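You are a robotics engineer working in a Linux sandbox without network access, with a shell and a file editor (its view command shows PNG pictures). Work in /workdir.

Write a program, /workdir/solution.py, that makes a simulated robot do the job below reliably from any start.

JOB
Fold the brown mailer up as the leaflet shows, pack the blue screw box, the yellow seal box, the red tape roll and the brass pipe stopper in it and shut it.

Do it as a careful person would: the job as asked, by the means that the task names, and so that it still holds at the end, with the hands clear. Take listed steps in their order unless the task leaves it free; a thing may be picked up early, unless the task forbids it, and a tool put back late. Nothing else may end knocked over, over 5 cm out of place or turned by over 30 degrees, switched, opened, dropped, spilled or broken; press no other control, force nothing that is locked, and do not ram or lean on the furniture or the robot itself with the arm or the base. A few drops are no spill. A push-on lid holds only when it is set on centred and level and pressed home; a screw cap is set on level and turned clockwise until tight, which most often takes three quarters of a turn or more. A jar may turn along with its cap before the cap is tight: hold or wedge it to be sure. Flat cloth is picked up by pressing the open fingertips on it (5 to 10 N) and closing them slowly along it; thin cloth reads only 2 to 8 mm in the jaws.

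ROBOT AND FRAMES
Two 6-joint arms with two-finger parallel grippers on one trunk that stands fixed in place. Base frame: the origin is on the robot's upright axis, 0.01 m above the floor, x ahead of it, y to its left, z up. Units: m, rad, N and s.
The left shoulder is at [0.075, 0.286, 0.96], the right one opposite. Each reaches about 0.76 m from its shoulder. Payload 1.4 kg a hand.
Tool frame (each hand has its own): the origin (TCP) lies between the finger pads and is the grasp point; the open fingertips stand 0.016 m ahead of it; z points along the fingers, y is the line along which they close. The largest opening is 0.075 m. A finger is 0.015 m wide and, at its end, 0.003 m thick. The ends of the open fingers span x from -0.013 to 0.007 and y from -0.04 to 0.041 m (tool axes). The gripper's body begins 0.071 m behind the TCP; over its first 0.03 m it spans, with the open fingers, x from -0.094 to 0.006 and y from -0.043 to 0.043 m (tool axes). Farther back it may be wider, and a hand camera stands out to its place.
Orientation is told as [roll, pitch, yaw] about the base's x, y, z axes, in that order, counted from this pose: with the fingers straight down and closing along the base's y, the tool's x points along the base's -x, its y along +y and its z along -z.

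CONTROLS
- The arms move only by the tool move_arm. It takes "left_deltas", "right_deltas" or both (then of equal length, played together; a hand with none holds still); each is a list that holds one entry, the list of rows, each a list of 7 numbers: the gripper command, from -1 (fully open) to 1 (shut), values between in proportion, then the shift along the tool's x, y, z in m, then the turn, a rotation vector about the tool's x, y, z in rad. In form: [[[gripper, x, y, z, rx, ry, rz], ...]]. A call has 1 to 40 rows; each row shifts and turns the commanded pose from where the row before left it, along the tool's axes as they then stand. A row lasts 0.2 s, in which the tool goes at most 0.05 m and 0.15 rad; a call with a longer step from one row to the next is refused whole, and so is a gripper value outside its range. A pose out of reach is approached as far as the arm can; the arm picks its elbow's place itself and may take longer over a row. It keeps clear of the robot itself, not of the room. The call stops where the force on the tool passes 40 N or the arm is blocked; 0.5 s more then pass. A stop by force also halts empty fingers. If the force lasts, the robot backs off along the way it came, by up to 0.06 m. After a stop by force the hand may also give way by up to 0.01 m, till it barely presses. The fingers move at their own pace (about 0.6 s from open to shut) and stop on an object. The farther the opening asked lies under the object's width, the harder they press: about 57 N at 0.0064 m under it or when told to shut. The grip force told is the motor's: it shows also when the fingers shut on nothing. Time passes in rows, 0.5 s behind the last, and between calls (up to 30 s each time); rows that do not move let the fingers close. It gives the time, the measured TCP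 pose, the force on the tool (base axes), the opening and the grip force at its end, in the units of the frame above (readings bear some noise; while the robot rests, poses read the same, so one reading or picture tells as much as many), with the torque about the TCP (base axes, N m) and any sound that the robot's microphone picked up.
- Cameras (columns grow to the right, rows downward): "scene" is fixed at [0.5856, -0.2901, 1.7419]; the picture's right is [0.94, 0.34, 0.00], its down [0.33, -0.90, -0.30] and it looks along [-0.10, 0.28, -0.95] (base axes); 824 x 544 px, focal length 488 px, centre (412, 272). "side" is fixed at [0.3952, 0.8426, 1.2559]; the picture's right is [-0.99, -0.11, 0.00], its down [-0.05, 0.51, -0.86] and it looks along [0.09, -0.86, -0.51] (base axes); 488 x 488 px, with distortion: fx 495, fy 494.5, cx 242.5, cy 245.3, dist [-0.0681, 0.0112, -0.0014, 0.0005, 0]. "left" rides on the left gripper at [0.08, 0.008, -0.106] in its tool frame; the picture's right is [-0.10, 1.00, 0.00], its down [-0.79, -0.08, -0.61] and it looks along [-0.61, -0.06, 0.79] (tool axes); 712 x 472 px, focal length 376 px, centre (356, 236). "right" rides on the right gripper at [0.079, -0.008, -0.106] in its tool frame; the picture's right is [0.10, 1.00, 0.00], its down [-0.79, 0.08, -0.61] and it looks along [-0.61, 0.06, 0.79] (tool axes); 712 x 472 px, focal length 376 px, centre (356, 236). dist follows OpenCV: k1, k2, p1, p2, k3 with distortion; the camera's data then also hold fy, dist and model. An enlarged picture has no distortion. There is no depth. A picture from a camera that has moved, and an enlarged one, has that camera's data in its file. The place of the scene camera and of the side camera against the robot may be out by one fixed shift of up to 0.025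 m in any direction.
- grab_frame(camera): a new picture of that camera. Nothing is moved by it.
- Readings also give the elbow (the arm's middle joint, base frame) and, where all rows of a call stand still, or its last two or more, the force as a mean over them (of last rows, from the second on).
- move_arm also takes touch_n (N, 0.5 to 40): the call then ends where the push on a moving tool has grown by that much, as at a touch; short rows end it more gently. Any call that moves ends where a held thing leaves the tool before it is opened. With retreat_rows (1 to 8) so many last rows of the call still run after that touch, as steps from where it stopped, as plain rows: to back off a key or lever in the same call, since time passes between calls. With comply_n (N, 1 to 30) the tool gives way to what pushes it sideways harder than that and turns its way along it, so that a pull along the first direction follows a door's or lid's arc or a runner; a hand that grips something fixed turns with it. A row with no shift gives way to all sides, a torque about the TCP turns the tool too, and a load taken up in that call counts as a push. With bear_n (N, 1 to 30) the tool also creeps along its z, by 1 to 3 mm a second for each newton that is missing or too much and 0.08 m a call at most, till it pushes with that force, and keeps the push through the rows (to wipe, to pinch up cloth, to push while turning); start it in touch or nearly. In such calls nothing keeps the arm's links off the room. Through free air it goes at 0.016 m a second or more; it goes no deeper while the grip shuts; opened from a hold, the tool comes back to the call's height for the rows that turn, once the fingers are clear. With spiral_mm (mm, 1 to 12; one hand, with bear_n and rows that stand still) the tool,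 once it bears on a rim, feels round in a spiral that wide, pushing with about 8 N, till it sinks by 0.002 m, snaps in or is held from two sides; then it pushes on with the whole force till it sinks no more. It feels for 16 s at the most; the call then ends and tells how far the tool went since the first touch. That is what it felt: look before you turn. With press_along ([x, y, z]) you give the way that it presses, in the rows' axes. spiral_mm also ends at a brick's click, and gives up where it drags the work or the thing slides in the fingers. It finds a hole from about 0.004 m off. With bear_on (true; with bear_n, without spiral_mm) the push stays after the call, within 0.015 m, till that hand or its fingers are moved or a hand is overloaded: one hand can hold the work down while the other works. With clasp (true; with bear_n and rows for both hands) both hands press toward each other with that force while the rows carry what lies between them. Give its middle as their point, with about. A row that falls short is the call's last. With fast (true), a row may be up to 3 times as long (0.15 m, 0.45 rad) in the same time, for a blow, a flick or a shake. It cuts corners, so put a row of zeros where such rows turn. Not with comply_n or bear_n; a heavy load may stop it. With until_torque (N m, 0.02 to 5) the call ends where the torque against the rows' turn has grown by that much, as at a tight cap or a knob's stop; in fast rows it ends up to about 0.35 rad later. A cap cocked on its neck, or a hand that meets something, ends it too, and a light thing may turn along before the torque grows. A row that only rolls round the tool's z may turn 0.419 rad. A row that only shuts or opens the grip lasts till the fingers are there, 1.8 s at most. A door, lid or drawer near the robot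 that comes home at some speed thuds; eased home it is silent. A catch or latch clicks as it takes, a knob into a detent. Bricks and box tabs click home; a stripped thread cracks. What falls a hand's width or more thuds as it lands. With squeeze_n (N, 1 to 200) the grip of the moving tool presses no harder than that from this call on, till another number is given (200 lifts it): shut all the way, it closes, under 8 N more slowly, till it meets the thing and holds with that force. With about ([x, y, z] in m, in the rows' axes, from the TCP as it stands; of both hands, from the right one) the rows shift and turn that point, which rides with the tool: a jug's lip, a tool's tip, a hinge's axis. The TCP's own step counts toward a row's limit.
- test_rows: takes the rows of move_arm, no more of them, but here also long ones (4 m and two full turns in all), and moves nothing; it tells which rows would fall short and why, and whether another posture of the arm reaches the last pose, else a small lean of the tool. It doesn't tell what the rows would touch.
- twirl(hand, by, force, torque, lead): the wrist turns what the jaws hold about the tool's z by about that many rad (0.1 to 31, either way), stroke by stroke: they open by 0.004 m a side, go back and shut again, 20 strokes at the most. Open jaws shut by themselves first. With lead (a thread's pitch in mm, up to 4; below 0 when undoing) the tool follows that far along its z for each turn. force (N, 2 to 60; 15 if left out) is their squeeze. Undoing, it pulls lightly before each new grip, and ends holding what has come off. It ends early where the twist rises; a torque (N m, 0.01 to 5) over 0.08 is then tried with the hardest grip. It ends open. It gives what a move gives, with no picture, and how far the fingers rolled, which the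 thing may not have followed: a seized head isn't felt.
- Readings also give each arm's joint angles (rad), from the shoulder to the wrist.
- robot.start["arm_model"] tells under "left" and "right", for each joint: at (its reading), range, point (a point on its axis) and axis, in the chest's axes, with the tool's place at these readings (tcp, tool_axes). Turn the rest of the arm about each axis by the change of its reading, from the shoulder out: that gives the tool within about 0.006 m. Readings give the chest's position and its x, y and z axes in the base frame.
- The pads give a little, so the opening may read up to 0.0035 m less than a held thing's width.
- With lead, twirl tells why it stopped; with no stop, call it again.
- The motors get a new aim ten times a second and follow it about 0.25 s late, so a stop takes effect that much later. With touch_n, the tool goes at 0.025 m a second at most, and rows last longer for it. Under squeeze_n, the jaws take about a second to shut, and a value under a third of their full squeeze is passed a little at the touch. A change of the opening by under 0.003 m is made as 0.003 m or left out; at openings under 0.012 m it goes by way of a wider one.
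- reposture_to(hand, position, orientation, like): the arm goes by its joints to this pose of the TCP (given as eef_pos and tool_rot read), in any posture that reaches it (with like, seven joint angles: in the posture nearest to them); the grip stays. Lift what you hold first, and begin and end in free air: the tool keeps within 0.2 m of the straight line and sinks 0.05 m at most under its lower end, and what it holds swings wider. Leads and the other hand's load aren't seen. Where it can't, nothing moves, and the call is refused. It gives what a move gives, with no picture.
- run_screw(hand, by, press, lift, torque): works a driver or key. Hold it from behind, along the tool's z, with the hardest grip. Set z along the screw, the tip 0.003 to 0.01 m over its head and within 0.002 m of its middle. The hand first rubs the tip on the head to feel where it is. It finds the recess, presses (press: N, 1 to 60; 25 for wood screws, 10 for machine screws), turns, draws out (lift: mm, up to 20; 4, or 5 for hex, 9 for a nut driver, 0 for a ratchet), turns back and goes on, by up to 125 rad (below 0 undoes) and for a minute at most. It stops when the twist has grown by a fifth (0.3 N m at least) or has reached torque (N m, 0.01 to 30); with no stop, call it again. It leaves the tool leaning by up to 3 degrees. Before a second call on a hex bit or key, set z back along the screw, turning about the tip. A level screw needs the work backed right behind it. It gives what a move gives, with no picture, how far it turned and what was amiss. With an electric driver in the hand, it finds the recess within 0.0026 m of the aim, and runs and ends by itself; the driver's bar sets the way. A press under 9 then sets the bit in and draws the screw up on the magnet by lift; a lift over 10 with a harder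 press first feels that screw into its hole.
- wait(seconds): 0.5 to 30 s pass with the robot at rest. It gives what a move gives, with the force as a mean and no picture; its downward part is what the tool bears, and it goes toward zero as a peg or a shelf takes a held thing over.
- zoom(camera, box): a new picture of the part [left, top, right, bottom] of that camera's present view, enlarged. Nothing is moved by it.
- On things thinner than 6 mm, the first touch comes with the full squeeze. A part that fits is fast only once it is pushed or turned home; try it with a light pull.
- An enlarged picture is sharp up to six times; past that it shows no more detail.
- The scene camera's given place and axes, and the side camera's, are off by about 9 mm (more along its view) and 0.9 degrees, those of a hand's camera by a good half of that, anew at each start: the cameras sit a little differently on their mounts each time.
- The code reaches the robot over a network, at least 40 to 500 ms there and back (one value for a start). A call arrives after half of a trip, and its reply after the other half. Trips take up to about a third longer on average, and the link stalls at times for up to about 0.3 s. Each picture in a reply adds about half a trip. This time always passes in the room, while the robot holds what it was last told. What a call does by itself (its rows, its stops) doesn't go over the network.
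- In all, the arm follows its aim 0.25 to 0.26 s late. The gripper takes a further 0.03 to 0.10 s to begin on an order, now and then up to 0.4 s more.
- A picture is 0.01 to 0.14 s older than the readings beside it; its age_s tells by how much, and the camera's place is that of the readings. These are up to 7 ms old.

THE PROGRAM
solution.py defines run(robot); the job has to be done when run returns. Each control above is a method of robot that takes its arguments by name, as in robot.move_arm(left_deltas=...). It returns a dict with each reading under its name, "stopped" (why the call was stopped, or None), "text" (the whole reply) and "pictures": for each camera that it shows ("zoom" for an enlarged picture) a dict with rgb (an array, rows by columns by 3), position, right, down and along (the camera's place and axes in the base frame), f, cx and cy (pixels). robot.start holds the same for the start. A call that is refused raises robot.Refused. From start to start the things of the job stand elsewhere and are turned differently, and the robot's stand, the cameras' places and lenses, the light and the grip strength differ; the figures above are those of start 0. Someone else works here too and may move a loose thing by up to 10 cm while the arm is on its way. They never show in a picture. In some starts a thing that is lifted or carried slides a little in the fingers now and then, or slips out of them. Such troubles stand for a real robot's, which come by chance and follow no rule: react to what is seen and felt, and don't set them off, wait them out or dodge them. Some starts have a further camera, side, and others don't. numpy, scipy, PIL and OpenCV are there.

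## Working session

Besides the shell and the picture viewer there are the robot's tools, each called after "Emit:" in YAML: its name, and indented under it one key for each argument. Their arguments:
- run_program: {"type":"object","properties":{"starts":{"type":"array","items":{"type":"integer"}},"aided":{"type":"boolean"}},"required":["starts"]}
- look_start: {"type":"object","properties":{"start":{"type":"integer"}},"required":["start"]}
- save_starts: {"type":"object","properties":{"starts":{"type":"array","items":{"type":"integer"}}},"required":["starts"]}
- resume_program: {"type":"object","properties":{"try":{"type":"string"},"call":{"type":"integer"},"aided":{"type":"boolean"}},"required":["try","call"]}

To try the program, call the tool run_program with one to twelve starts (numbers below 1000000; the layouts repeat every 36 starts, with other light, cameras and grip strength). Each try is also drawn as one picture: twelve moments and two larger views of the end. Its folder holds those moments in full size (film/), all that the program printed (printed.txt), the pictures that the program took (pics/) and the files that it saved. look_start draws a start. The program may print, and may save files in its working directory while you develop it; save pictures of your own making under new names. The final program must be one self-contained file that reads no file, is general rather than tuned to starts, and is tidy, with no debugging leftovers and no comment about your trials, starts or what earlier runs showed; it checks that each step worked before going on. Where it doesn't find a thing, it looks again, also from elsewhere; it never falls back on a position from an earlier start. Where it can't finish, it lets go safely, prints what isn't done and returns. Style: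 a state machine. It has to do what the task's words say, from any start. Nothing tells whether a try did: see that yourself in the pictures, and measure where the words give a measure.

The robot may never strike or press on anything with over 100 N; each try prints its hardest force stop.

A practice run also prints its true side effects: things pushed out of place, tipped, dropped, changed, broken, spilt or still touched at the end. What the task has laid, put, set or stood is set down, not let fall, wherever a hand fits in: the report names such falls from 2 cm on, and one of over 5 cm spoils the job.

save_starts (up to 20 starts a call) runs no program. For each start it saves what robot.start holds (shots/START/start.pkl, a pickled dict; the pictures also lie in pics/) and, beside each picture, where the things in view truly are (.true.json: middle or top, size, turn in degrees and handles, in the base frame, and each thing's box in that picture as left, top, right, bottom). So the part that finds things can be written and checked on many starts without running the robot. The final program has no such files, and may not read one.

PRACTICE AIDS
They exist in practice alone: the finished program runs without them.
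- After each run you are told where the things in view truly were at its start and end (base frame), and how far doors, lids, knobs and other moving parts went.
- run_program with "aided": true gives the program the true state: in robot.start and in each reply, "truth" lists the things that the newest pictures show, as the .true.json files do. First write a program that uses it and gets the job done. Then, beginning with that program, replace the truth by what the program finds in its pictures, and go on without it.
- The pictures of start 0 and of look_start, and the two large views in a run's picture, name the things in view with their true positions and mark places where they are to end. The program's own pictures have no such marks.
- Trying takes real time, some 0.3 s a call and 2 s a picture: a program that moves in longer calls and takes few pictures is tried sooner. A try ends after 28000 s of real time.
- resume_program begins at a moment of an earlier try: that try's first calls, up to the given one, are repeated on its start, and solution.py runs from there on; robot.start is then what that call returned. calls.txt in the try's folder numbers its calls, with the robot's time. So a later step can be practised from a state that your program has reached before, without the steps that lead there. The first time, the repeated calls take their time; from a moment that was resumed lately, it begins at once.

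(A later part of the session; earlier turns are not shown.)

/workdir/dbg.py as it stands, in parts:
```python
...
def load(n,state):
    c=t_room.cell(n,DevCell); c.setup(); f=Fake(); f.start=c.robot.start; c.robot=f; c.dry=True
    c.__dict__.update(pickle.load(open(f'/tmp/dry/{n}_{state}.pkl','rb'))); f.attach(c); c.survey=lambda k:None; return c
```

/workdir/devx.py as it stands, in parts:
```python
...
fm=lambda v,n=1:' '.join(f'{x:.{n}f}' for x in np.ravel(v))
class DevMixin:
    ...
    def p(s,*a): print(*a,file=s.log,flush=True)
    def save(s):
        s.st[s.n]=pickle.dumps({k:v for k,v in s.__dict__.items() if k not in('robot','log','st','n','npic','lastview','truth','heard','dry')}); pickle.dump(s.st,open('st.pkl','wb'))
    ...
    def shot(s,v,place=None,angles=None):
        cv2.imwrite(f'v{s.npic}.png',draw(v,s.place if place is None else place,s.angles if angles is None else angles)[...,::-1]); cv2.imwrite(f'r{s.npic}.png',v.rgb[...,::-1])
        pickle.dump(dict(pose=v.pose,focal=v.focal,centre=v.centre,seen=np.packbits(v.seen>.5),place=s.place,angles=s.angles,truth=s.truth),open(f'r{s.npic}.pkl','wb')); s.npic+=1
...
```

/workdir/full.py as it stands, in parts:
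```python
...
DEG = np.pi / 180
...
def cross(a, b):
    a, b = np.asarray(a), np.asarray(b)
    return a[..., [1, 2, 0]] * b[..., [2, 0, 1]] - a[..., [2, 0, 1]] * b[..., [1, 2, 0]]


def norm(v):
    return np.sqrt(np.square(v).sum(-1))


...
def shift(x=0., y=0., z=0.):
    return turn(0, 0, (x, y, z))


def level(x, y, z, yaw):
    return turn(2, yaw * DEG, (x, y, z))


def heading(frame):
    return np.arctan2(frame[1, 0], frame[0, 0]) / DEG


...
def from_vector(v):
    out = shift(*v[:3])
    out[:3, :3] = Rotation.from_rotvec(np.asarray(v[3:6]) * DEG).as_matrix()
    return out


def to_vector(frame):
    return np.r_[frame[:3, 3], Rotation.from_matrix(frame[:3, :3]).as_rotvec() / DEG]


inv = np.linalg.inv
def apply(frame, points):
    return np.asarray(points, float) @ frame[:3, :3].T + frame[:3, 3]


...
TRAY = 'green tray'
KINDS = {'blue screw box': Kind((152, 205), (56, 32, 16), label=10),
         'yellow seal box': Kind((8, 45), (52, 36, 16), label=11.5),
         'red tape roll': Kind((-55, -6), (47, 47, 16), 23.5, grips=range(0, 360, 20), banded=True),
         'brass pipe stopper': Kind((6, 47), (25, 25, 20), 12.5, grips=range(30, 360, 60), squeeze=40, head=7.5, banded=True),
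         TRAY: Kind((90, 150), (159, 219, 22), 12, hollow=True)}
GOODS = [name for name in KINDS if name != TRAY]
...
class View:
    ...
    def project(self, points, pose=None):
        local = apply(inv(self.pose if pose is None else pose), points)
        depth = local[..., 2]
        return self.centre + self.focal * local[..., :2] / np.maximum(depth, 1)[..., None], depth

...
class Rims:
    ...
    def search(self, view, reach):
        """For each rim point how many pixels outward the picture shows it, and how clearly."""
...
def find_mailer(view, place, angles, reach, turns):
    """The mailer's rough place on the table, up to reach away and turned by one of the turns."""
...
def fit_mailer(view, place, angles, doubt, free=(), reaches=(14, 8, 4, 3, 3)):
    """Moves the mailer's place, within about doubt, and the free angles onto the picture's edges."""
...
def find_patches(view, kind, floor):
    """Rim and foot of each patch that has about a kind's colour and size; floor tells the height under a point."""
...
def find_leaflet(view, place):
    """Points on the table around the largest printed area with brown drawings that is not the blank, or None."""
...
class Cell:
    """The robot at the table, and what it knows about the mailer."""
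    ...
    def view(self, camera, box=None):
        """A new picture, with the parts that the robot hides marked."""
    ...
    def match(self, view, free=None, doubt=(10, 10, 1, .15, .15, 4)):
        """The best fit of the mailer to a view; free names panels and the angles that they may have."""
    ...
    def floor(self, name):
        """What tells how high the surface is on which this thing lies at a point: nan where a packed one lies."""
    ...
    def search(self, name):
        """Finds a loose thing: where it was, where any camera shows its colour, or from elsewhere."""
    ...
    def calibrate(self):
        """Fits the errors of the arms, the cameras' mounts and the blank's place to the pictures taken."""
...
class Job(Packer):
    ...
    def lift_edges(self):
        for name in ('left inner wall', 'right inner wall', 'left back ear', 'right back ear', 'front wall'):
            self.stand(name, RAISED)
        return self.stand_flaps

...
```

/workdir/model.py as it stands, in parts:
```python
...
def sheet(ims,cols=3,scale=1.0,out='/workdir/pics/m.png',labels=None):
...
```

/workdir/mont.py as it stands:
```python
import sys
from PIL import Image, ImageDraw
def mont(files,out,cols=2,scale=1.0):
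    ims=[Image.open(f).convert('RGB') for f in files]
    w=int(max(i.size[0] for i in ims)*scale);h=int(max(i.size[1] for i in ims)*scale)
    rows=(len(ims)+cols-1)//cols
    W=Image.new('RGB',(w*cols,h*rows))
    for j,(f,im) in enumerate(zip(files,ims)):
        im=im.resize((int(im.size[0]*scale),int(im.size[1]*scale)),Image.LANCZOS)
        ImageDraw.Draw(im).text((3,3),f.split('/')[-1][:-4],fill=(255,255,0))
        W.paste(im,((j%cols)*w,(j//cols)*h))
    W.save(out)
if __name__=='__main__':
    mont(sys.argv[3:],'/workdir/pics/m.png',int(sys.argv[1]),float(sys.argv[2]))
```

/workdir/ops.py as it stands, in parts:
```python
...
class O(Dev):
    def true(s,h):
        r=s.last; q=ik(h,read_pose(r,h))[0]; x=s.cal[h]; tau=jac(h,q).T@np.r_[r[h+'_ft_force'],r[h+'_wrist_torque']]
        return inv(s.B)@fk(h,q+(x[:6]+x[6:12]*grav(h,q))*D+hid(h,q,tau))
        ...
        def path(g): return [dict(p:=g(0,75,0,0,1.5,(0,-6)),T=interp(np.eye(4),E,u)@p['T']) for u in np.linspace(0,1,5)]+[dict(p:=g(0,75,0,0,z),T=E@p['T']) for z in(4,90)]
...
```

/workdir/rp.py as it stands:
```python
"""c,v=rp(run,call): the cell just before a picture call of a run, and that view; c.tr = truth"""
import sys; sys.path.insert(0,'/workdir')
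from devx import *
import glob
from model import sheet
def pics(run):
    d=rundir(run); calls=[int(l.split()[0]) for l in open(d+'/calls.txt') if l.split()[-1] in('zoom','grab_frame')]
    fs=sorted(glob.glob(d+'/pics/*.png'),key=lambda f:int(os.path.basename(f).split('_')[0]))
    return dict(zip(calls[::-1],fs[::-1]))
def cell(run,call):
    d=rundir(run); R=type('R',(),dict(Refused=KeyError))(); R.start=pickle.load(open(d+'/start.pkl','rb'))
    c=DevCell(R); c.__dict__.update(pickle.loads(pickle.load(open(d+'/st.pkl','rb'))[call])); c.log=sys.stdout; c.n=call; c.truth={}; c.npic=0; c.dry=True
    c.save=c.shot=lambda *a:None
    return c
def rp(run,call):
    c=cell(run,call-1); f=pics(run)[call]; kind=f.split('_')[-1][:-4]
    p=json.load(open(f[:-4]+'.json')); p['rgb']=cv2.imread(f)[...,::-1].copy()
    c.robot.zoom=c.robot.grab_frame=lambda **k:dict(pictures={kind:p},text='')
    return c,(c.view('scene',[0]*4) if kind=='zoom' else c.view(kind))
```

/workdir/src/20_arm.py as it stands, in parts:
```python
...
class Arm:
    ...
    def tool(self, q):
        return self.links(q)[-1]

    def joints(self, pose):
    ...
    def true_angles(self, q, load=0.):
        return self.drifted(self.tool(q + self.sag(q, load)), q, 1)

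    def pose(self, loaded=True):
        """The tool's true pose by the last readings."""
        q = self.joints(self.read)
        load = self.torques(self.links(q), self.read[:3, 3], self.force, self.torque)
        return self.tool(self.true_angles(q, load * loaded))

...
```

Emit:
save_starts:
  starts: [220,221,222,223,224,225,226,227,228,229,230,231,232,233,234,235,236,237,238,239]

```text
shots/220: start.pkl, pics/000_scene.true.json, pics/000_right.true.json, pics/000_left.true.json, pics/000_side.true.json
shots/221: start.pkl, pics/000_scene.true.json, pics/000_right.true.json, pics/000_left.true.json, pics/000_side.true.json
shots/222: start.pkl, pics/000_scene.true.json, pics/000_right.true.json, pics/000_left.true.json, pics/000_side.true.json
shots/223: start.pkl, pics/000_scene.true.json, pics/000_right.true.json, pics/000_left.true.json, pics/000_side.true.json
shots/224: start.pkl, pics/000_scene.true.json, pics/000_right.true.json, pics/000_left.true.json, pics/000_side.true.json
shots/225: start.pkl, pics/000_scene.true.json, pics/000_right.true.json, pics/000_left.true.json, pics/000_side.true.json
shots/226: start.pkl, pics/000_scene.true.json, pics/000_right.true.json, pics/000_left.true.json, pics/000_side.true.json
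shots/227: start.pkl, pics/000_scene.true.json, pics/000_right.true.json, pics/000_left.true.json, pics/000_side.true.json
shots/228: start.pkl, pics/000_scene.true.json, pics/000_right.true.json, pics/000_left.true.json, pics/000_side.true.json
shots/229: start.pkl, pics/000_scene.true.json, pics/000_right.true.json, pics/000_left.true.json, pics/000_side.true.json
shots/230: start.pkl, pics/000_scene.true.json, pics/000_right.true.json, pics/000_left.true.json, pics/000_side.true.json
shots/231: start.pkl, pics/000_scene.true.json, pics/000_right.true.json, pics/000_left.true.json, pics/000_side.true.json
shots/232: start.pkl, pics/000_scene.true.json, pics/000_right.true.json, pics/000_left.true.json, pics/000_side.true.json
shots/233: start.pkl, pics/000_scene.true.json, pics/000_right.true.json, pics/000_left.true.json, pics/000_side.true.json
shots/234: start.pkl, pics/000_scene.true.json, pics/000_right.true.json, pics/000_left.true.json, pics/000_side.true.json
shots/235: start.pkl, pics/000_scene.true.json, pics/000_right.true.json, pics/000_left.true.json, pics/000_side.true.json
shots/236: start.pkl, pics/000_scene.true.json, pics/000_right.true.json, pics/000_left.true.json, pics/000_side.true.json
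shots/237: start.pkl, pics/000_scene.true.json, pics/000_right.true.json, pics/000_left.true.json, pics/000_side.true.json
shots/238: start.pkl, pics/000_scene.true.json, pics/000_right.true.json, pics/000_left.true.json, pics/000_side.true.json
shots/239: start.pkl, pics/000_scene.true.json, pics/000_right.true.json, pics/000_left.true.json, pics/000_side.true.json
```

Emit:
save_starts:
  starts: [240,241,242,243,244,245,246,247,248,249,250,251,252,253,254,255,256,257,258,259]

```text
shots/240: start.pkl, pics/000_scene.true.json, pics/000_right.true.json, pics/000_left.true.json, pics/000_side.true.json
shots/241: start.pkl, pics/000_scene.true.json, pics/000_right.true.json, pics/000_left.true.json, pics/000_side.true.json
shots/242: start.pkl, pics/000_scene.true.json, pics/000_right.true.json, pics/000_left.true.json, pics/000_side.true.json
shots/243: start.pkl, pics/000_scene.true.json, pics/000_right.true.json, pics/000_left.true.json, pics/000_side.true.json
shots/244: start.pkl, pics/000_scene.true.json, pics/000_right.true.json, pics/000_left.true.json, pics/000_side.true.json
shots/245: start.pkl, pics/000_scene.true.json, pics/000_right.true.json, pics/000_left.true.json, pics/000_side.true.json
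shots/246: start.pkl, pics/000_scene.true.json, pics/000_right.true.json, pics/000_left.true.json, pics/000_side.true.json
shots/247: start.pkl, pics/000_scene.true.json, pics/000_right.true.json, pics/000_left.true.json, pics/000_side.true.json
shots/248: start.pkl, pics/000_scene.true.json, pics/000_right.true.json, pics/000_left.true.json, pics/000_side.true.json
shots/249: start.pkl, pics/000_scene.true.json, pics/000_right.true.json, pics/000_left.true.json, pics/000_side.true.json
shots/250: start.pkl, pics/000_scene.true.json, pics/000_right.true.json, pics/000_left.true.json, pics/000_side.true.json
shots/251: start.pkl, pics/000_scene.true.json, pics/000_right.true.json, pics/000_left.true.json, pics/000_side.true.json
shots/252: start.pkl, pics/000_scene.true.json, pics/000_right.true.json, pics/000_left.true.json, pics/000_side.true.json
shots/253: start.pkl, pics/000_scene.true.json, pics/000_right.true.json, pics/000_left.true.json, pics/000_side.true.json
shots/254: start.pkl, pics/000_scene.true.json, pics/000_right.true.json, pics/000_left.true.json, pics/000_side.true.json
shots/255: start.pkl, pics/000_scene.true.json, pics/000_right.true.json, pics/000_left.true.json, pics/000_side.true.json
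shots/256: start.pkl, pics/000_scene.true.json, pics/000_right.true.json, pics/000_left.true.json, pics/000_side.true.json
shots/257: start.pkl, pics/000_scene.true.json, pics/000_right.true.json, pics/000_left.true.json, pics/000_side.true.json
shots/258: start.pkl, pics/000_scene.true.json, pics/000_right.true.json, pics/000_left.true.json, pics/000_side.true.json
shots/259: start.pkl, pics/000_scene.true.json, pics/000_right.true.json, pics/000_left.true.json, pics/000_side.true.json
```

Emit:
save_starts:
  starts: [76,148,184,292,328,364,400,436,260,261,262,263,264,265,266,267,268,269,270,271]

```text
shots/76: start.pkl, pics/000_scene.true.json, pics/000_right.true.json, pics/000_left.true.json, pics/000_side.true.json
shots/148: start.pkl, pics/000_scene.true.json, pics/000_right.true.json, pics/000_left.true.json, pics/000_side.true.json
shots/184: start.pkl, pics/000_scene.true.json, pics/000_right.true.json, pics/000_left.true.json, pics/000_side.true.json
shots/292: start.pkl, pics/000_scene.true.json, pics/000_right.true.json, pics/000_left.true.json, pics/000_side.true.json
shots/328: start.pkl, pics/000_scene.true.json, pics/000_right.true.json, pics/000_left.true.json, pics/000_side.true.json
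shots/364: start.pkl, pics/000_scene.true.json, pics/000_right.true.json, pics/000_left.true.json, pics/000_side.true.json
shots/400: start.pkl, pics/000_scene.true.json, pics/000_right.true.json, pics/000_left.true.json, pics/000_side.true.json
shots/436: start.pkl, pics/000_scene.true.json, pics/000_right.true.json, pics/000_left.true.json, pics/000_side.true.json
shots/260: start.pkl, pics/000_scene.true.json, pics/000_right.true.json, pics/000_left.true.json, pics/000_side.true.json
shots/261: start.pkl, pics/000_scene.true.json, pics/000_right.true.json, pics/000_left.true.json, pics/000_side.true.json
shots/262: start.pkl, pics/000_scene.true.json, pics/000_right.true.json, pics/000_left.true.json, pics/000_side.true.json
shots/263: start.pkl, pics/000_scene.true.json, pics/000_right.true.json, pics/000_left.true.json, pics/000_side.true.json
shots/264: start.pkl, pics/000_scene.true.json, pics/000_right.true.json, pics/000_left.true.json, pics/000_side.true.json
shots/265: start.pkl, pics/000_scene.true.json, pics/000_right.true.json, pics/000_left.true.json, pics/000_side.true.json
shots/266: start.pkl, pics/000_scene.true.json, pics/000_right.true.json, pics/000_left.true.json, pics/000_side.true.json
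shots/267: start.pkl, pics/000_scene.true.json, pics/000_right.true.json, pics/000_left.true.json, pics/000_side.true.json
shots/268: start.pkl, pics/000_scene.true.json, pics/000_right.true.json, pics/000_left.true.json, pics/000_side.true.json
shots/269: start.pkl, pics/000_scene.true.json, pics/000_right.true.json, pics/000_left.true.json, pics/000_side.true.json
shots/270: start.pkl, pics/000_scene.true.json, pics/000_right.true.json, pics/000_left.true.json, pics/000_side.true.json
shots/271: start.pkl, pics/000_scene.true.json, pics/000_right.true.json, pics/000_left.true.json, pics/000_side.true.json
```

```bash
cd /workdir && cat > /tmp/ex.py <<'E'
import glob,cv2,numpy as np,json
for cam in ('scene','left','right','side'):
    R=[]
    for f in glob.glob(f'shots/*/pics/000_{cam}.png'):
        im=cv2.imread(f); R.append((round(float((im.max(-1)>252).mean()),2),int(np.percentile(im.max(-1),90)),int(f.split('/')[1])))
    print(cam,len(R),sorted(R)[-6:],sorted(r[1:] for r in R)[:4])
for n in (4,76,112,148,184,220,256,292): print(n,json.load(open(f'shots/{n}/pics/000_scene.json'))['position'])
E
python3 /tmp/ex.py
```

```text
scene 119 [(0.01, 217, 33), (0.01, 225, 10), (0.02, 240, 2), (0.03, 230, 4), (0.06, 239, 30), (0.98, 255, 112)] [(142, 235), (148, 210), (149, 269), (150, 26)]
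left 119 [(0.0, 212, 2), (0.0, 212, 211), (0.0, 213, 200), (0.0, 218, 206), (0.01, 220, 240), (0.03, 235, 13)] [(127, 29), (135, 11), (135, 237), (139, 328)]
right 119 [(0.0, 213, 10), (0.01, 203, 205), (0.01, 215, 34), (0.01, 217, 14), (0.02, 218, 233), (0.14, 255, 206)] [(115, 18), (123, 256), (136, 204), (136, 222)]
side 119 [(0.0, 215, 207), (0.01, 189, 211), (0.01, 206, 31), (0.01, 214, 4), (0.01, 217, 20), (0.03, 217, 33)] [(126, 76), (139, 204), (141, 235), (144, 218)]
4 [0.1484, -0.2724, 2.1451]
76 [0.1931, -0.1675, 1.8137]
112 [0.3608, -0.1153, 1.838]
148 [0.1554, -0.149, 1.8141]
184 [0.1795, 0.7838, 1.5752]
220 [0.3003, -0.2437, 1.7979]
256 [0.1975, -0.1996, 1.7884]
292 [0.244, -0.1816, 1.8095]
```

```bash
cd /workdir; cat t_room.py | head -40; python3 - <<'E'
import json
t=json.load(open('/workdir/shots/201/pics/000_scene.true.json')); print(type(t), [x['name'] for x in (t if isinstance(t,list) else t['things'])])
E
./sl runs/115_start132 lift_edges 60 170 | head -60
```

```text
import sys,pickle,json,lib
from full import *
from model import sheet
class R:
    def __init__(s,n): s.start=pickle.load(open(f'/workdir/shots/{n}/start.pkl','rb'))
    def grab_frame(s,camera): return s.start
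def truth(n):
    T={}
    for c in ('scene','left','right'): T.update({t['name']:t for t in json.load(open(f'/workdir/shots/{n}/pics/000_{c}.true.json'))['things']})
    return T
def cell(n,K=Hands):
    c=K(R(n)); t=truth(n)['brown mailer']; c.place=level(*np.array(t['centre'])*1000,t['yaw']); c.height=c.place[2,3]; return c
def largest(mask):
    labels,n=ndimage.label(mask); return labels==np.bincount(labels.ravel(),minlength=2)[1:].argmax()+1
def disc(n): return cv2.getStructuringElement(cv2.MORPH_ELLIPSE,(n,n))
def leaflet(v,place):
    grid=np.stack(np.meshgrid(*map(np.arange,v.size)),-1)+.5
    ground=v.on_plane(grid,place[2,3])
    own=(panel_at(apply(inv(place),ground))>=0)|(v.fresh>.2)|(v.seen<.5)
    ink=cv2.morphologyEx(v.light,cv2.MORPH_BLACKHAT,disc(7))>.12
    brown=(v.card>.6)&(cv2.morphologyEx(v.light,cv2.MORPH_BLACKHAT,np.ones((41,41)))>.3)
    free=~cv2.dilate(own.astype(np.uint8),disc(25)).astype(bool)
    m=cv2.morphologyEx((ink&free).astype(np.uint8),cv2.MORPH_CLOSE,disc(35))
    m=cv2.morphologyEx(m,cv2.MORPH_OPEN,disc(21))
    labels,n=ndimage.label(m)
    sc=np.bincount(labels.ravel(),(brown&(v.light>np.median(v.light)-.8)).ravel(),minlength=2)[1:]
    return m,labels==sc.argmax()+1,np.sort(sc)[::-1][:2]
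if __name__=='__main__':
    ims=[];S=eval(sys.argv[1])
    for s in S:
        c=cell(s); v=c.view('scene'); a,b,sc=leaflet(v,c.place); im=v.rgb.copy(); print(s,sc,end=' ')
        im[a>0,2]=200; cv2.polylines(im,[cv2.convexHull(np.argwhere(b)[:,::-1].astype(np.int32))],True,(255,0,0),3)
        g=largest((v.fresh>.25)&(v.light>2.7)); cv2.polylines(im,[cv2.convexHull(np.argwhere(g)[:,::-1].astype(np.int32))],True,(255,255,0),3)
        ims.append(im)
    sheet(ims,6,.3,labels=list(S))
<class 'dict'> ['brown mailer', 'blue screw box', 'brown mailer inside', 'yellow seal box', 'red tape roll', 'brass pipe stopper', 'brown mailer left outer wall', 'brown mailer left front ear', 'brown mailer left wall top', 'brown mailer left inner wall', 'brown mailer front wall', 'brown mailer left back ear', 'brown mailer back wall', 'brown mailer right front ear', 'brown mailer left lid wing', 'brown mailer right outer wall']sed: can't read runs/runs/115_start132/log.txt: No such file or directory
```

```bash
cd /workdir && cat sl; grep -n -B7 -A3 '^!!' runs/115_start132/log.txt | cut -c1-150; grep -n -B9 -A3 '^!!' runs/115_start131/log.txt | cut -c1-170
```

```text
#!/bin/sh
# sl RUNDIRGLOB STATE [lines] [cols]
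sed -n "/== .* $2/,\$p" runs/$1/log.txt | grep -v "travel err\|^ lag" | sed 's/ blue:.*//; s/ (the readings.*//' | cut -c1-${4:-130} | head -${3:-20}
25-V7 c103 0.99/548 d -0 0 0 0 | 
26-choose left 1 20 -165 0 0 ease 0.25
27-V8 c105 0.88/120 d -1 -0 -1 -0 | 
28-V9 c113 0.89/123 d -1 2 0 -0 liw=23/54 | liw23
29-V10 c115 0.98/547 d 2 -1 0 0 | liw23
30-choose right -1 20 165 0 0 ease 0.56
31-V11 c117 0.39/67 d 6 -6 -1 -0 | liw23
32:!! 117 the blank is not where it was
33-   at lift_edges stand lift
34-S12 c118 failed liw23 @2 0 -1 y0 t0
35-== 121 lift_edges
36-V13 c122 0.99/548 d 0 -0 0 0 riw=-1/56 | liw23
37-choose right -1 20 165 0 0 ease 0.56
38-V14 c124 0.39/65 d 5 -5 -2 -0 | liw23
39:!! 124 the blank is not where it was
40-   at lift_edges stand lift
41-S15 c125 failed liw23 @2 0 -1 y0 t0
42-== 128 lift_edges
43-V16 c129 0.99/549 d 0 -0 0 -0 riw=1/56 | liw23
44-choose right -1 20 165 0 0 ease 0.56
45-V17 c131 0.39/69 d 5 -3 -3 -0 | liw23
46:!! 131 the blank is not where it was
47-   at lift_edges stand lift
48-S18 c132 failed liw23 @2 0 -1 y0 t0
49-== 135 lift_edges
38-V16 c140 0.93/534 d 1 -1 1 0 | lbe21 liw23
39-choose left -1 10 90 80 0 ease 0.37
40-  c141 travel err 4.8 3.1 -2.6 -0.1 0.1 -0.3
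41-V17 c142 0.91/172 d 1 1 -1 0 | riw24
42-V18 c150 0.97/180 d -3 -2 0 0 rbe=25/41 | rbe25 riw23
43-V19 c152 0.94/534 d -2 0 1 0 | lbe21 liw23
44-choose left -1 0 30 -56 0 ease 0.27
45-V20 c154 0.96/154 d 0 -0 0 0 | rbe25 riw23
46-  c159 STOP stopped in row 10 (left hand): the force on the tool passed its limit at 40 N (the readings are from after the
47:!! 159 stopped in row 10 (left hand): the force on the tool passed its limit at 40 N (the readings are from after the stop); the commanded pose is now the measured one
48-   at lift_edges stand lift _told move move move send send
49-S21 c160 failed fw9 rbe25 riw23 @1 2 -1 y-0 t0
50-  c163 travel err 1.8 -3.1 7.0 1.6 1.7 0.6
--
144- off [5.  3.5]
145- lag -4 0 1 |
146- lag 1 0 0 |
147-== 399 pack_goods
148-V72 c400 0.64/222 d 0 0 0 0 | liw88
149-grip blue screw box right 22 32 56 31.4 -0.9 1.5 1.8 -0 d 5 3 0
150-  lee 0.41 0.32 -0.27 room 60.8 q 22 74 13 90 67 -97
151-  c408 travel err 5.2 -28.8 -1.0 6.4 1.0 -2.3
152-  lee 0.41 0.41 0.41 0.41 0.32 -0.27 room 60.8 q 22 74 13 90 67 -97
153:!! 409 the right arm cannot make this move
154-   at pack_goods settle pack lay _told move move move
155-S73 c411 failed  @0 3 -1 y0 t0
156-== 415 pack_goods
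```

```bash
cd /workdir && sed -n 49,54p runs/115_start132/log.txt; python3 mont.py 2 0.9 runs/115_start132/r11.png runs/115_start132/v11.png runs/115_start132/v20.png runs/115_start132/v21.png >/dev/null
```

```text
== 135 lift_edges
V19 c136 0.99/550 d -0 0 0 -0 riw=0/56 | liw23
choose right -1 20 165 0 0 ease 0.56
V20 c138 0.53/91 d 4 -1 -4 -0 | liw23
V21 c146 0.88/157 d 1 1 0 0 riw=24/33 | liw23 riw23
V22 c148 0.99/547 d -4 0 4 0 lbe=0/30 | liw23
```

View /workdir/pics/m.png

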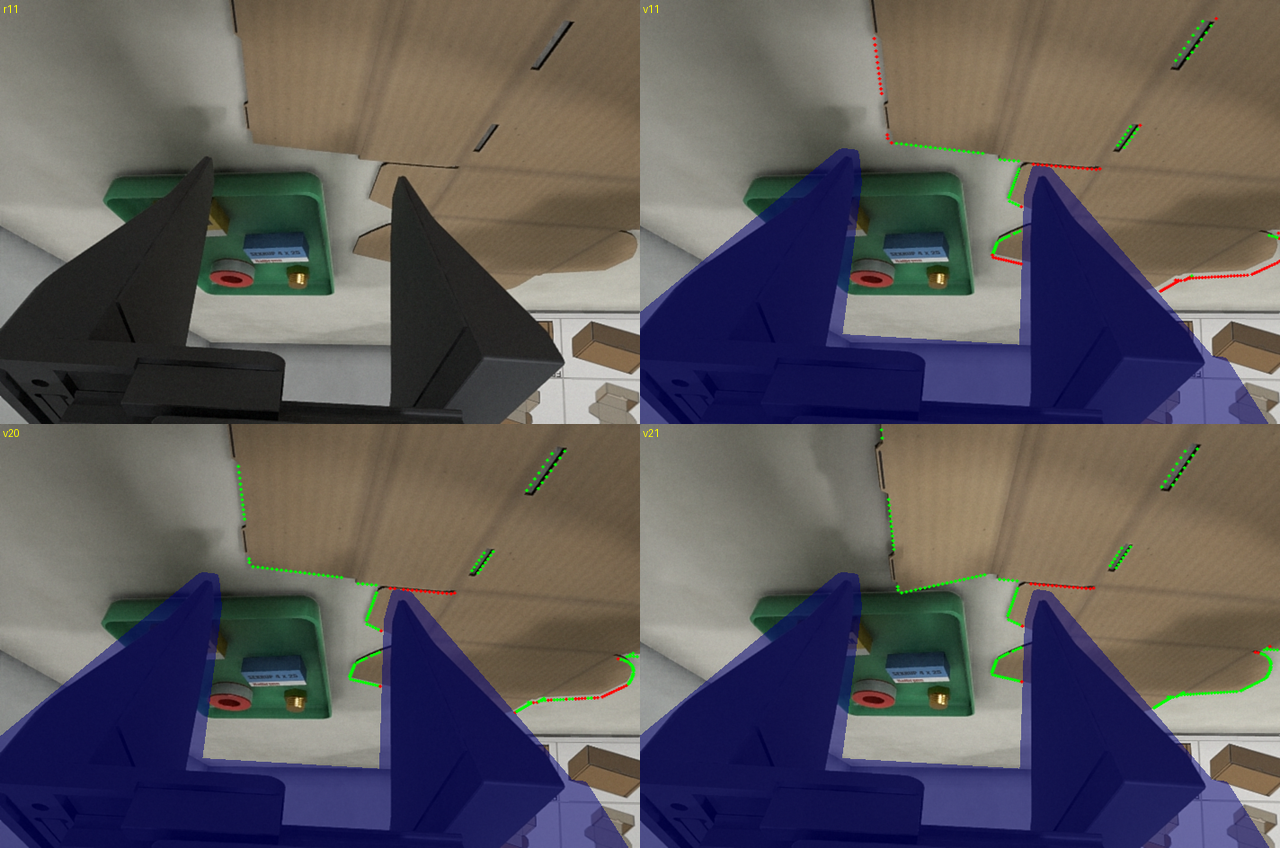

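```bash
cd /workdir && grep survey runs/115_start132/log.txt; cat > /tmp/t1.py <<'E'
import sys; sys.path.insert(0,'/workdir')
from rp import *
for call in (117,124,131,138,146):
    c,v=rp('115/132',call); a=c.arms['right']; c2=cell('115/132',call)
    flat=level(*c.place[:2,3],c.height,heading(c.place))
    f=fit_mailer(v,flat,c.angles,(20,20,20,4,4,4),(),(30,20,14,8,4,3,3))
    T=flat@inv(f.place)@a.pose(False)
    print(call,fm(f.share,2),'err',fm(to_vector(inv(a.pose(False))@T)),'q',fm(a.joints(a.read)/DEG,0),'moved',fm(to_vector(inv(a.read)@c2.arms['right'].read)),'ord',fm((a.joints(a.order)-a.joints(a.read))/DEG), json.load(open(pics('115/132')[call][:-4]+'.json')).get('age_s'))
print(fm(a.offset/DEG),a.drift,a.tip)
E
python3 /tmp/t1.py
```

```text
survey [3, 3] 0.1 334 248 760 -67 0.3 0.5 0.2 | 0.4 0.4 0.5 |
survey [7, 6] 0.0 372 128 760 -50 0.5 0.5 0.4 | 0.8 0.7 1.4 |
117 0.85 err -1.5 3.5 -3.9 -0.4 -0.9 -0.2 q 32 47 69 40 87 -3 moved 0.0 0.0 0.0 -0.0 -0.0 -0.0 ord 0.2 0.2 -0.5 0.2 -0.2 -0.6 0.029
124 0.82 err -1.8 2.9 -3.4 -0.3 -1.0 -0.1 q 32 47 69 41 87 -3 moved -0.0 0.0 0.0 -0.0 -0.0 0.0 ord 0.4 0.3 -0.5 0.1 -0.0 -0.1 0.03
131 0.85 err -2.0 3.5 -3.9 -0.4 -0.8 -0.3 q 33 48 68 41 87 -3 moved 0.0 -0.0 0.0 0.0 -0.0 -0.0 ord 0.0 -0.2 0.2 0.1 -0.2 -0.7 0.031
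138 0.86 err -1.6 3.7 -3.9 -0.4 -0.8 -0.2 q 33 47 70 40 87 -3 moved 0.0 -0.0 0.0 -0.0 -0.0 0.0 ord 0.0 0.7 -1.1 0.3 -0.2 -0.5 0.022
146 0.75 err 1.9 0.6 -4.0 -0.1 -0.7 0.3 q 32 47 68 42 87 -3 moved 0.0 0.0 0.0 -0.0 0.0 0.0 ord 0.0 0.1 -0.2 -0.2 -0.2 -0.2 0.016
0.0 -0.2 0.2 1.7 0.8 -3.6 [11.1  3.8  0.2] [ 0.  0. 16.]
```

```bash
cd /workdir && cat > /tmp/t2.py <<'E'
import sys; sys.path.insert(0,'/workdir')
from rp import *
from multiprocessing import Pool
def one(d):
    run=d[5:].replace('_start','/'); L=open(d+'/log.txt').read()
    if 'stand_flaps' not in L: return None
    n0=int(re.search(r'== (\d+) lift_edges',L)[1]); c0=cell(run,n0); S=L[L.index('lift_edges'):L.index('stand_flaps')]; val=[]
    for m in re.finditer(r'choose (\w+).*\n(?:  c.*\n)*V\d+ c(\d+)',S):
        c,v=rp(run,int(m[2])); a=c.arms[m[1]]; flat=level(*c.place[:2,3],c.height,heading(c.place))
        f=fit_mailer(v,flat,c.angles,(20,20,20,4,4,4),(),(30,20,14,8,4,3,3))
        if f.share>.7: val.append((m[1],a.joints(a.read),inv(f.place)@v.pose))
    return run,dict(shots=c0.shots,arms=c0.arms,place=c0.place,val=val)
with Pool(2) as p: R=dict(r for r in p.map(one,sorted(glob.glob('runs/115_*')+glob.glob('runs/10[47]_*'))) if r)
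pickle.dump(R,open('calval.pkl','wb')); print(len(R),sum(len(r['val']) for r in R.values()))
E
time OMP_NUM_THREADS=1 python3 /tmp/t2.py
cat > /tmp/t3.py <<'E'
import sys; sys.path.insert(0,'/workdir')
from rp import *
data=pickle.load(open('calval.pkl','rb')); E=[]
for k,D in data.items():
    c=Cell.__new__(Cell); c.arms=D['arms']; c.shots=D['shots']; c.place=D['place']; c.calibrate()
    for h,q,cam in D['val']:
        a=c.arms[h]; M=inv(c.place)@a.tool(a.true_angles(q)); T=cam@inv(a.mount); e=[apply(T,TIP)[2]-apply(M,TIP)[2],*(cross(M[2,:3],T[2,:3])/DEG)]
        E.append([*e,*q/DEG,h=='left'])
        if abs(e[0])>3 and 'v' in sys.argv: print(k,h,fm(e),'q',fm(q/DEG,0))
    if k=='115/132' and 'v' in sys.argv:
        for s in c.shots: a=c.arms[s[0]]; print(s[0],fm(s[1]/DEG,0),'|',fm(to_vector(inv(a.tool(a.true_angles(s[1])))@c.place@s[2]@inv(a.mount))),'|',s[3])
E=np.array(E); np.save('/tmp/E.npy',E)
for m in (E[:,-1]==1,E[:,-1]==0,E[:,6]<85): print(m.sum(),'mean',fm(E[m,:4].mean(0),2),'sd',fm(E[m,:4].std(0),2),'max',fm(abs(E[m,:4]).max(0),2))
E
OMP_NUM_THREADS=1 python3 /tmp/t3.py v
```

```text
27 151
107/25 right 3.1 0.1 0.6 -0.0 q 29 55 59 57 89 -5
115/109 right 3.1 0.3 0.5 0.0 q 29 41 81 59 91 -1
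115/132 right 4.3 0.3 0.9 -0.1 q 32 47 69 40 87 -3
115/132 right 3.9 0.2 1.0 -0.1 q 32 47 69 41 87 -3
115/132 right 4.5 0.3 0.8 -0.1 q 33 48 68 41 87 -3
115/132 right 4.3 0.3 0.8 -0.1 q 33 47 70 40 87 -3
left 29 12 112 46 89 1 | 0.1 -0.2 -0.2 -0.2 -0.0 0.0 | [  82.7    3.5 -106.2]
left 22 22 113 33 88 53 | 0.7 -0.0 -0.6 0.2 -0.0 0.2 | [  82.7    3.6 -106.2]
left 35 24 114 31 90 -54 | 1.2 0.2 0.4 -0.1 0.3 -0.2 | [  82.5    3.5 -106.1]
left 29 10 136 -2 89 -0 | 0.1 -0.9 0.5 0.2 -0.1 0.3 | [  82.7    3.6 -106.3]
left 44 29 109 41 125 18 | -0.1 0.7 0.8 -0.4 0.1 -0.2 | [  82.6    3.6 -106.1]
left 13 30 109 42 52 -19 | -0.1 -0.6 -0.2 0.1 0.0 0.2 | [  82.6    3.5 -106.2]
left 17 18 123 38 88 -12 | -0.5 -0.0 -0.1 0.1 -0.0 -0.2 | [  82.7    3.6 -106.3]
right 54 33 81 55 90 1 | -0.2 1.8 0.2 -0.2 -0.3 -0.0 | [  74.    -1.3 -101.7]
right 60 40 83 44 90 -50 | 1.2 0.5 0.2 0.1 0.3 -0.1 | [  74.2   -1.3 -102. ]
right 50 41 85 42 88 59 | 0.4 0.6 -1.2 -0.2 -0.1 -0.2 | None
right 55 26 111 5 90 5 | 0.6 -0.6 0.5 0.1 -0.3 -0.4 | None
right 64 45 80 50 125 17 | 0.7 -0.4 2.8 0.2 -0.0 0.1 | None
right 46 34 96 47 89 -4 | -1.4 0.4 -1.8 -0.0 0.3 0.5 | None
126 mean 0.22 -0.15 -0.03 -0.01 sd 1.24 0.34 0.27 0.12 max 2.81 1.28 0.86 0.47
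25 mean 2.16 0.18 0.45 -0.03 sd 1.32 0.12 0.22 0.03 max 4.47 0.44 0.96 0.10
61 mean 1.12 -0.01 0.23 -0.01 sd 1.42 0.25 0.32 0.04 max 4.47 0.63 0.96 0.11
real	0m25.009s
user	0m40.789s
sys	0m1.153s
```

```bash
cd /workdir && cat > /tmp/t4.py <<'E'
import sys; sys.path.insert(0,'/workdir')
from rp import *
from multiprocessing import Pool
def cal(self,likely,usual):
    rough, tips = level(*self.place[:3, 3], heading(self.place)), shift(6, 0, 15.5); n=len(likely)
    def misses(v):
        self.place, out = rough @ level(*v[2*n:]), [v[:2*n]]
        for arm, part in zip(self.arms.values(), usual+v[:2*n].reshape(2, n) * likely):
            arm.offset, arm.flex = part[:6] * DEG, FLEX * (1 + part[6:12])
            arm.mount = tips @ from_vector([*part[18:], *part[12:15]]) @ inv(tips) @ arm.drawn_mount
            arm.drift = (arm.tool(HOME) - arm.tool(HOME + arm.sag(HOME)))[:3, 3] + part[15:18]
            shots = [shot for shot in self.shots if shot[0] == arm.side]
            true = arm.tool(arm.true_angles(np.array([shot[1] for shot in shots])))
            seen = self.place @ np.array([shot[2] for shot in shots]) @ inv(arm.mount)
            out += [to_vector(d) / np.repeat([1, .3], 3) for d in inv(true) @ seen]
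        return np.concatenate(out)
    r=least_squares(misses, np.zeros(2*n+4), loss='soft_l1', f_scale=2, x_scale=10, max_nfev=15,ftol=1e-3); misses(r.x); return r.cost,usual+r.x[:2*n].reshape(2,n)*likely
def test(a):
    name,likely,usual=a; data=pickle.load(open('calval.pkl','rb')); E=[];C=[];P=[]
    for k,D in data.items():
        c=Cell.__new__(Cell); c.arms=D['arms']; c.shots=D['shots']; c.place=D['place']; co,p=cal(c,np.array(likely),np.array(usual)); C.append(co); P.append(p)
        for h,q,cam in D['val']:
            a=c.arms[h]; M=inv(c.place)@a.tool(a.true_angles(q)); T=cam@inv(a.mount); E.append([apply(T,TIP)[2]-apply(M,TIP)[2],*(cross(M[2,:3],T[2,:3])/DEG)[:2],h=='left'])
    E=np.array(E); return f'{name} cost {np.mean(C):.1f} '+' '.join('| '+fm(E[m,:3].mean(0),2)+' sd '+fm(E[m,:3].std(0),2) for m in (E[:,-1]==1,E[:,-1]==0))+'\n    '+fm(np.mean(P,0)[0],2)+'\n    '+fm(np.mean(P,0)[1],2)
z=[0]*21; b=[.3,.6,.6,3,3,3]+[.3]*6+[.4]*3+[3]*3
V=[('now',b+[.01]*3,z),('campos',b+[1]*3,z),('tight0',[.15,.15,.15]+b[3:]+[.01]*3,z),('tight-mean',[.15,.15,.15]+b[3:]+[.01]*3,[0,-.85,.16,0,.5,0,0,.38,.78]+[0]*12),
   ('loose',[1,2,2,3,3,3]+[1]*6+[.4]*3+[3]*3+[.01]*3,z),('tight-mean2',[.15,.15,.15]+b[3:]+[.01]*3,[0,-1,.5]+[0]*18)]
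with Pool(2) as p: print(*p.map(test,V),sep='\n')
E
time OMP_NUM_THREADS=1 python3 /tmp/t4.py
```

```text
now cost 22.0 | 0.22 -0.15 -0.03 sd 1.24 0.34 0.27 | 2.15 0.18 0.45 sd 1.32 0.12 0.22
    -0.01 -0.57 0.33 0.49 0.48 -0.30 -0.00 -0.05 0.02 0.00 -0.14 0.00 -0.04 0.01 0.15 -0.07 0.72 0.47 0.00 -0.00 0.00
    -0.02 -0.48 0.15 -0.14 0.43 -1.17 -0.00 -0.05 0.01 -0.00 -0.14 0.00 0.13 -0.07 -0.12 -0.05 -0.72 -0.47 0.00 0.00 0.00
campos cost 20.8 | 0.21 -0.14 -0.04 sd 1.23 0.34 0.27 | 2.28 0.19 0.45 sd 1.28 0.12 0.22
    -0.02 -0.52 0.28 0.48 0.50 -0.39 0.00 -0.04 0.02 0.02 -0.14 0.00 -0.02 0.03 0.07 -0.06 0.97 0.30 0.35 -0.38 0.27
    -0.02 -0.44 0.13 -0.19 0.44 -1.23 -0.00 -0.04 0.02 0.02 -0.12 0.00 0.12 -0.05 -0.07 -0.03 -0.97 -0.31 0.29 0.26 0.59
tight0 cost 23.9 | 0.52 -0.17 -0.04 sd 1.24 0.36 0.27 | 2.54 0.18 0.46 sd 1.26 0.12 0.22
    -0.00 -0.07 0.03 0.37 0.48 -0.30 0.00 -0.11 0.04 0.02 -0.17 0.00 -0.04 -0.04 0.15 -0.19 1.34 0.24 0.00 -0.00 0.00
    -0.01 -0.06 0.00 -0.35 0.43 -1.15 0.00 -0.12 0.01 0.01 -0.15 0.00 0.13 -0.10 -0.12 0.20 -1.35 -0.25 0.00 0.00 0.00
tight-mean cost 21.1 | 0.24 -0.14 -0.03 sd 1.28 0.34 0.29 | 2.15 0.18 0.49 sd 1.46 0.12 0.22
    -0.01 -0.87 0.19 0.63 0.49 -0.29 0.00 0.36 0.80 -0.01 -0.14 0.00 -0.03 0.03 0.15 -0.31 0.29 0.58 0.00 -0.00 0.00
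    -0.01 -0.87 0.17 -0.13 0.44 -1.17 -0.00 0.35 0.79 -0.01 -0.13 0.00 0.13 -0.05 -0.12 -0.20 -0.55 -0.52 0.00 0.00 0.00
loose cost 18.8 | 0.17 -0.13 -0.02 sd 1.35 0.33 0.27 | 2.08 0.18 0.46 sd 1.29 0.12 0.22
    -0.03 -0.90 0.57 0.48 0.49 -0.29 -0.00 0.06 0.06 -0.03 -0.76 0.03 -0.04 0.08 0.15 0.05 0.13 0.65 0.00 -0.00 -0.00
    -0.00 -0.91 0.48 -0.17 0.43 -1.18 -0.00 0.11 0.08 -0.08 -0.77 0.02 0.13 -0.02 -0.12 -0.16 -0.13 -0.68 0.00 0.00 0.00
tight-mean2 cost 20.9 | -0.07 -0.13 -0.03 sd 1.50 0.33 0.27 | 1.61 0.19 0.45 sd 1.55 0.12 0.22
    -0.00 -1.00 0.52 0.66 0.48 -0.28 -0.00 0.02 0.01 -0.01 -0.12 0.00 -0.04 0.06 0.15 -0.30 0.05 0.88 0.00 -0.00 0.00
    -0.00 -1.00 0.51 -0.07 0.44 -1.18 -0.00 0.04 0.01 -0.02 -0.12 0.00 0.13 -0.03 -0.11 -0.56 0.09 -0.80 0.00 0.00 0.00
real	2m23.637s
user	4m39.995s
sys	0m0.113s
```

```bash
cd /workdir && cat > /tmp/t5.py <<'E'
import sys; sys.path.insert(0,'/workdir')
from rp import *
import t_room
from multiprocessing import Pool
def one(n):
    try: c=t_room.cell(n)
    except KeyError: return n,None
    true=c.place; v=c.view('scene'); p=find_mailer(v,level(380,0,750,0),{},300,range(-180,180,5)); e=to_vector(inv(true)@p)[[0,1,5]]
    c.place=p; f=c.match(v,doubt=(30,30,30,1,1,10)); c.scene_error=true@inv(f.place); c.place=true; v=c.view('scene')
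    L=find_leaflet(v,true); P=find_patches(v,KINDS[TRAY],c.floor(TRAY))
    if L is not None: L=apply(inv(true),L)[:,:2]
    return n,(e,f.share,None if L is None else np.r_[L.mean(0),norm(L).min(),np.ptp(np.arctan2(L[:,0],L[:,1]))/DEG],len(P),[len(find_patches(v,KINDS[g],c.floor(g))) for g in GOODS])
N=sorted(int(os.path.basename(d)) for d in glob.glob('shots/*'))
with Pool(2) as p: R=dict(p.map(one,N))
for l in range(36):
    print(l,*[f'{n}:'+('?' if r is None else ('BAD'+fm(r[0],0) if norm(r[0]*[1,1,5])>70 else '')+(f' s{r[1]:.1f} ' if r[1]<.6 else '')+('NOLEAF' if r[2] is None else fm(r[2][2:],0))+(' NOTRAY' if not r[3] else '')+(str(r[4]) if 0 in r[4] else '')) for n,r in R.items() if n%36==l],sep=' | ')
E
time OMP_NUM_THREADS=1 python3 /tmp/t5.py
```

```text
0 | 0:316 64 | 36:325 62 | 216:318 63 | 252:312 65
1 | 1:347 73 | 37:351 65 | 217:NOLEAF | 253:406 49
2 | 2:325 62 | 218:323 60 | 254:322 62
3 | 3:305 66 | 219:287 65 | 255:290 68
4 | 4:409 53 | 76:444 54 | 112:BAD106 -573 55 s0.0 NOLEAF NOTRAY[0, 0, 0, 0] | 148:415 53 | 184:368 54 | 220:454 44 | 256:448 48 | 292:402 63 | 328:461 54 | 364:395 53 | 400:441 54 | 436:462 44
5 | 5:319 49 | 221:318 50 | 257:329 46
6 | 6:394 61 | 222:300 67 | 258:NOLEAF[1, 1, 0, 1]
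7 | 7:326 60 | 223:318 59 | 259:342 62
8 | 8:276 71 | 224:282 69 | 260:294 65
9 | 9:320 61 | 225:321 61 | 261:318 63
10 | 10:332 62 | 226:345 60 | 262:333 59
11 | 11:386 55 | 227:348 58 | 263:349 55
12 | 12:412 53 | 228:415 50 | 264:412 50
13 | 13:327 23 | 229:NOLEAF | 265:331 63
14 | 14:385 62 | 230:NOLEAF | 266:381 56
15 | 15:340 68 | 231:344 62 | 267:342 63
16 | 16:314 61 | 232:323 66 | 268:314 62
17 | 17:350 65 | 233:350 62 | 269:345 75
18 | 18:423 56 | 234:301 63 | 270:302 63
19 | 19:340 50 | 235:363 68 | 271:358 53
20 | 20:345 52 | 200:346 49 | 236:338 52
21 | 21:320 64 | 201:325 72 | 237:314 65
22 | 22:368 54 | 202:354 64 | 238:354 57
23 | 23:340 61 | 203:324 64 | 239:319 62
24 | 24:325 58 | 204:319 61 | 240:320 73
25 | 25:373 54 | 205:377 53 | 241:374 57
26 | 26:331 63 | 206:317 59 | 242:322 62
27 | 27:333 55 | 207:325 65 | 243:327 66
28 | 28:316 61 | 208:388 60 | 244:311 63
29 | 29:329 56 | 209:327 64 | 245:662 27
30 | 30:369 56 | 210:368 57 | 246:376 69
31 | 31:302 61 | 211:310 69 | 247:319 56
32 | 32:379 47 | 212:434 55 | 248:395 57
33 | 33:354 58 | 213:355 56 | 249:365 27
34 | 34:421 60 | 214:411 51 | 250:409 50
35 | 35:382 62 | 215:335 62 | 251:331 63
real	0m49.498s
user	1m33.832s
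sys	0m1.961s
```

```bash
cd /workdir && cat > /tmp/t6.py <<'E'
import sys; sys.path.insert(0,'/workdir')
from rp import *
import t_room
ims=[];S=eval(sys.argv[1])
for n in S:
    c=t_room.cell(n); v=c.view('scene'); L=find_leaflet(v,c.place); im=v.rgb.copy(); im[v.seen<.5,2]=160
    if L is not None: cv2.polylines(im,[cv2.convexHull(v.project(L)[0].astype(np.int32))],True,(255,0,0),3)
    ims.append(im)
sheet(ims,3,.6,labels=list(S))
E
python3 /tmp/t6.py "[217,258,229,230,245,13,249,253,18]"
```

```text
(no output)
```

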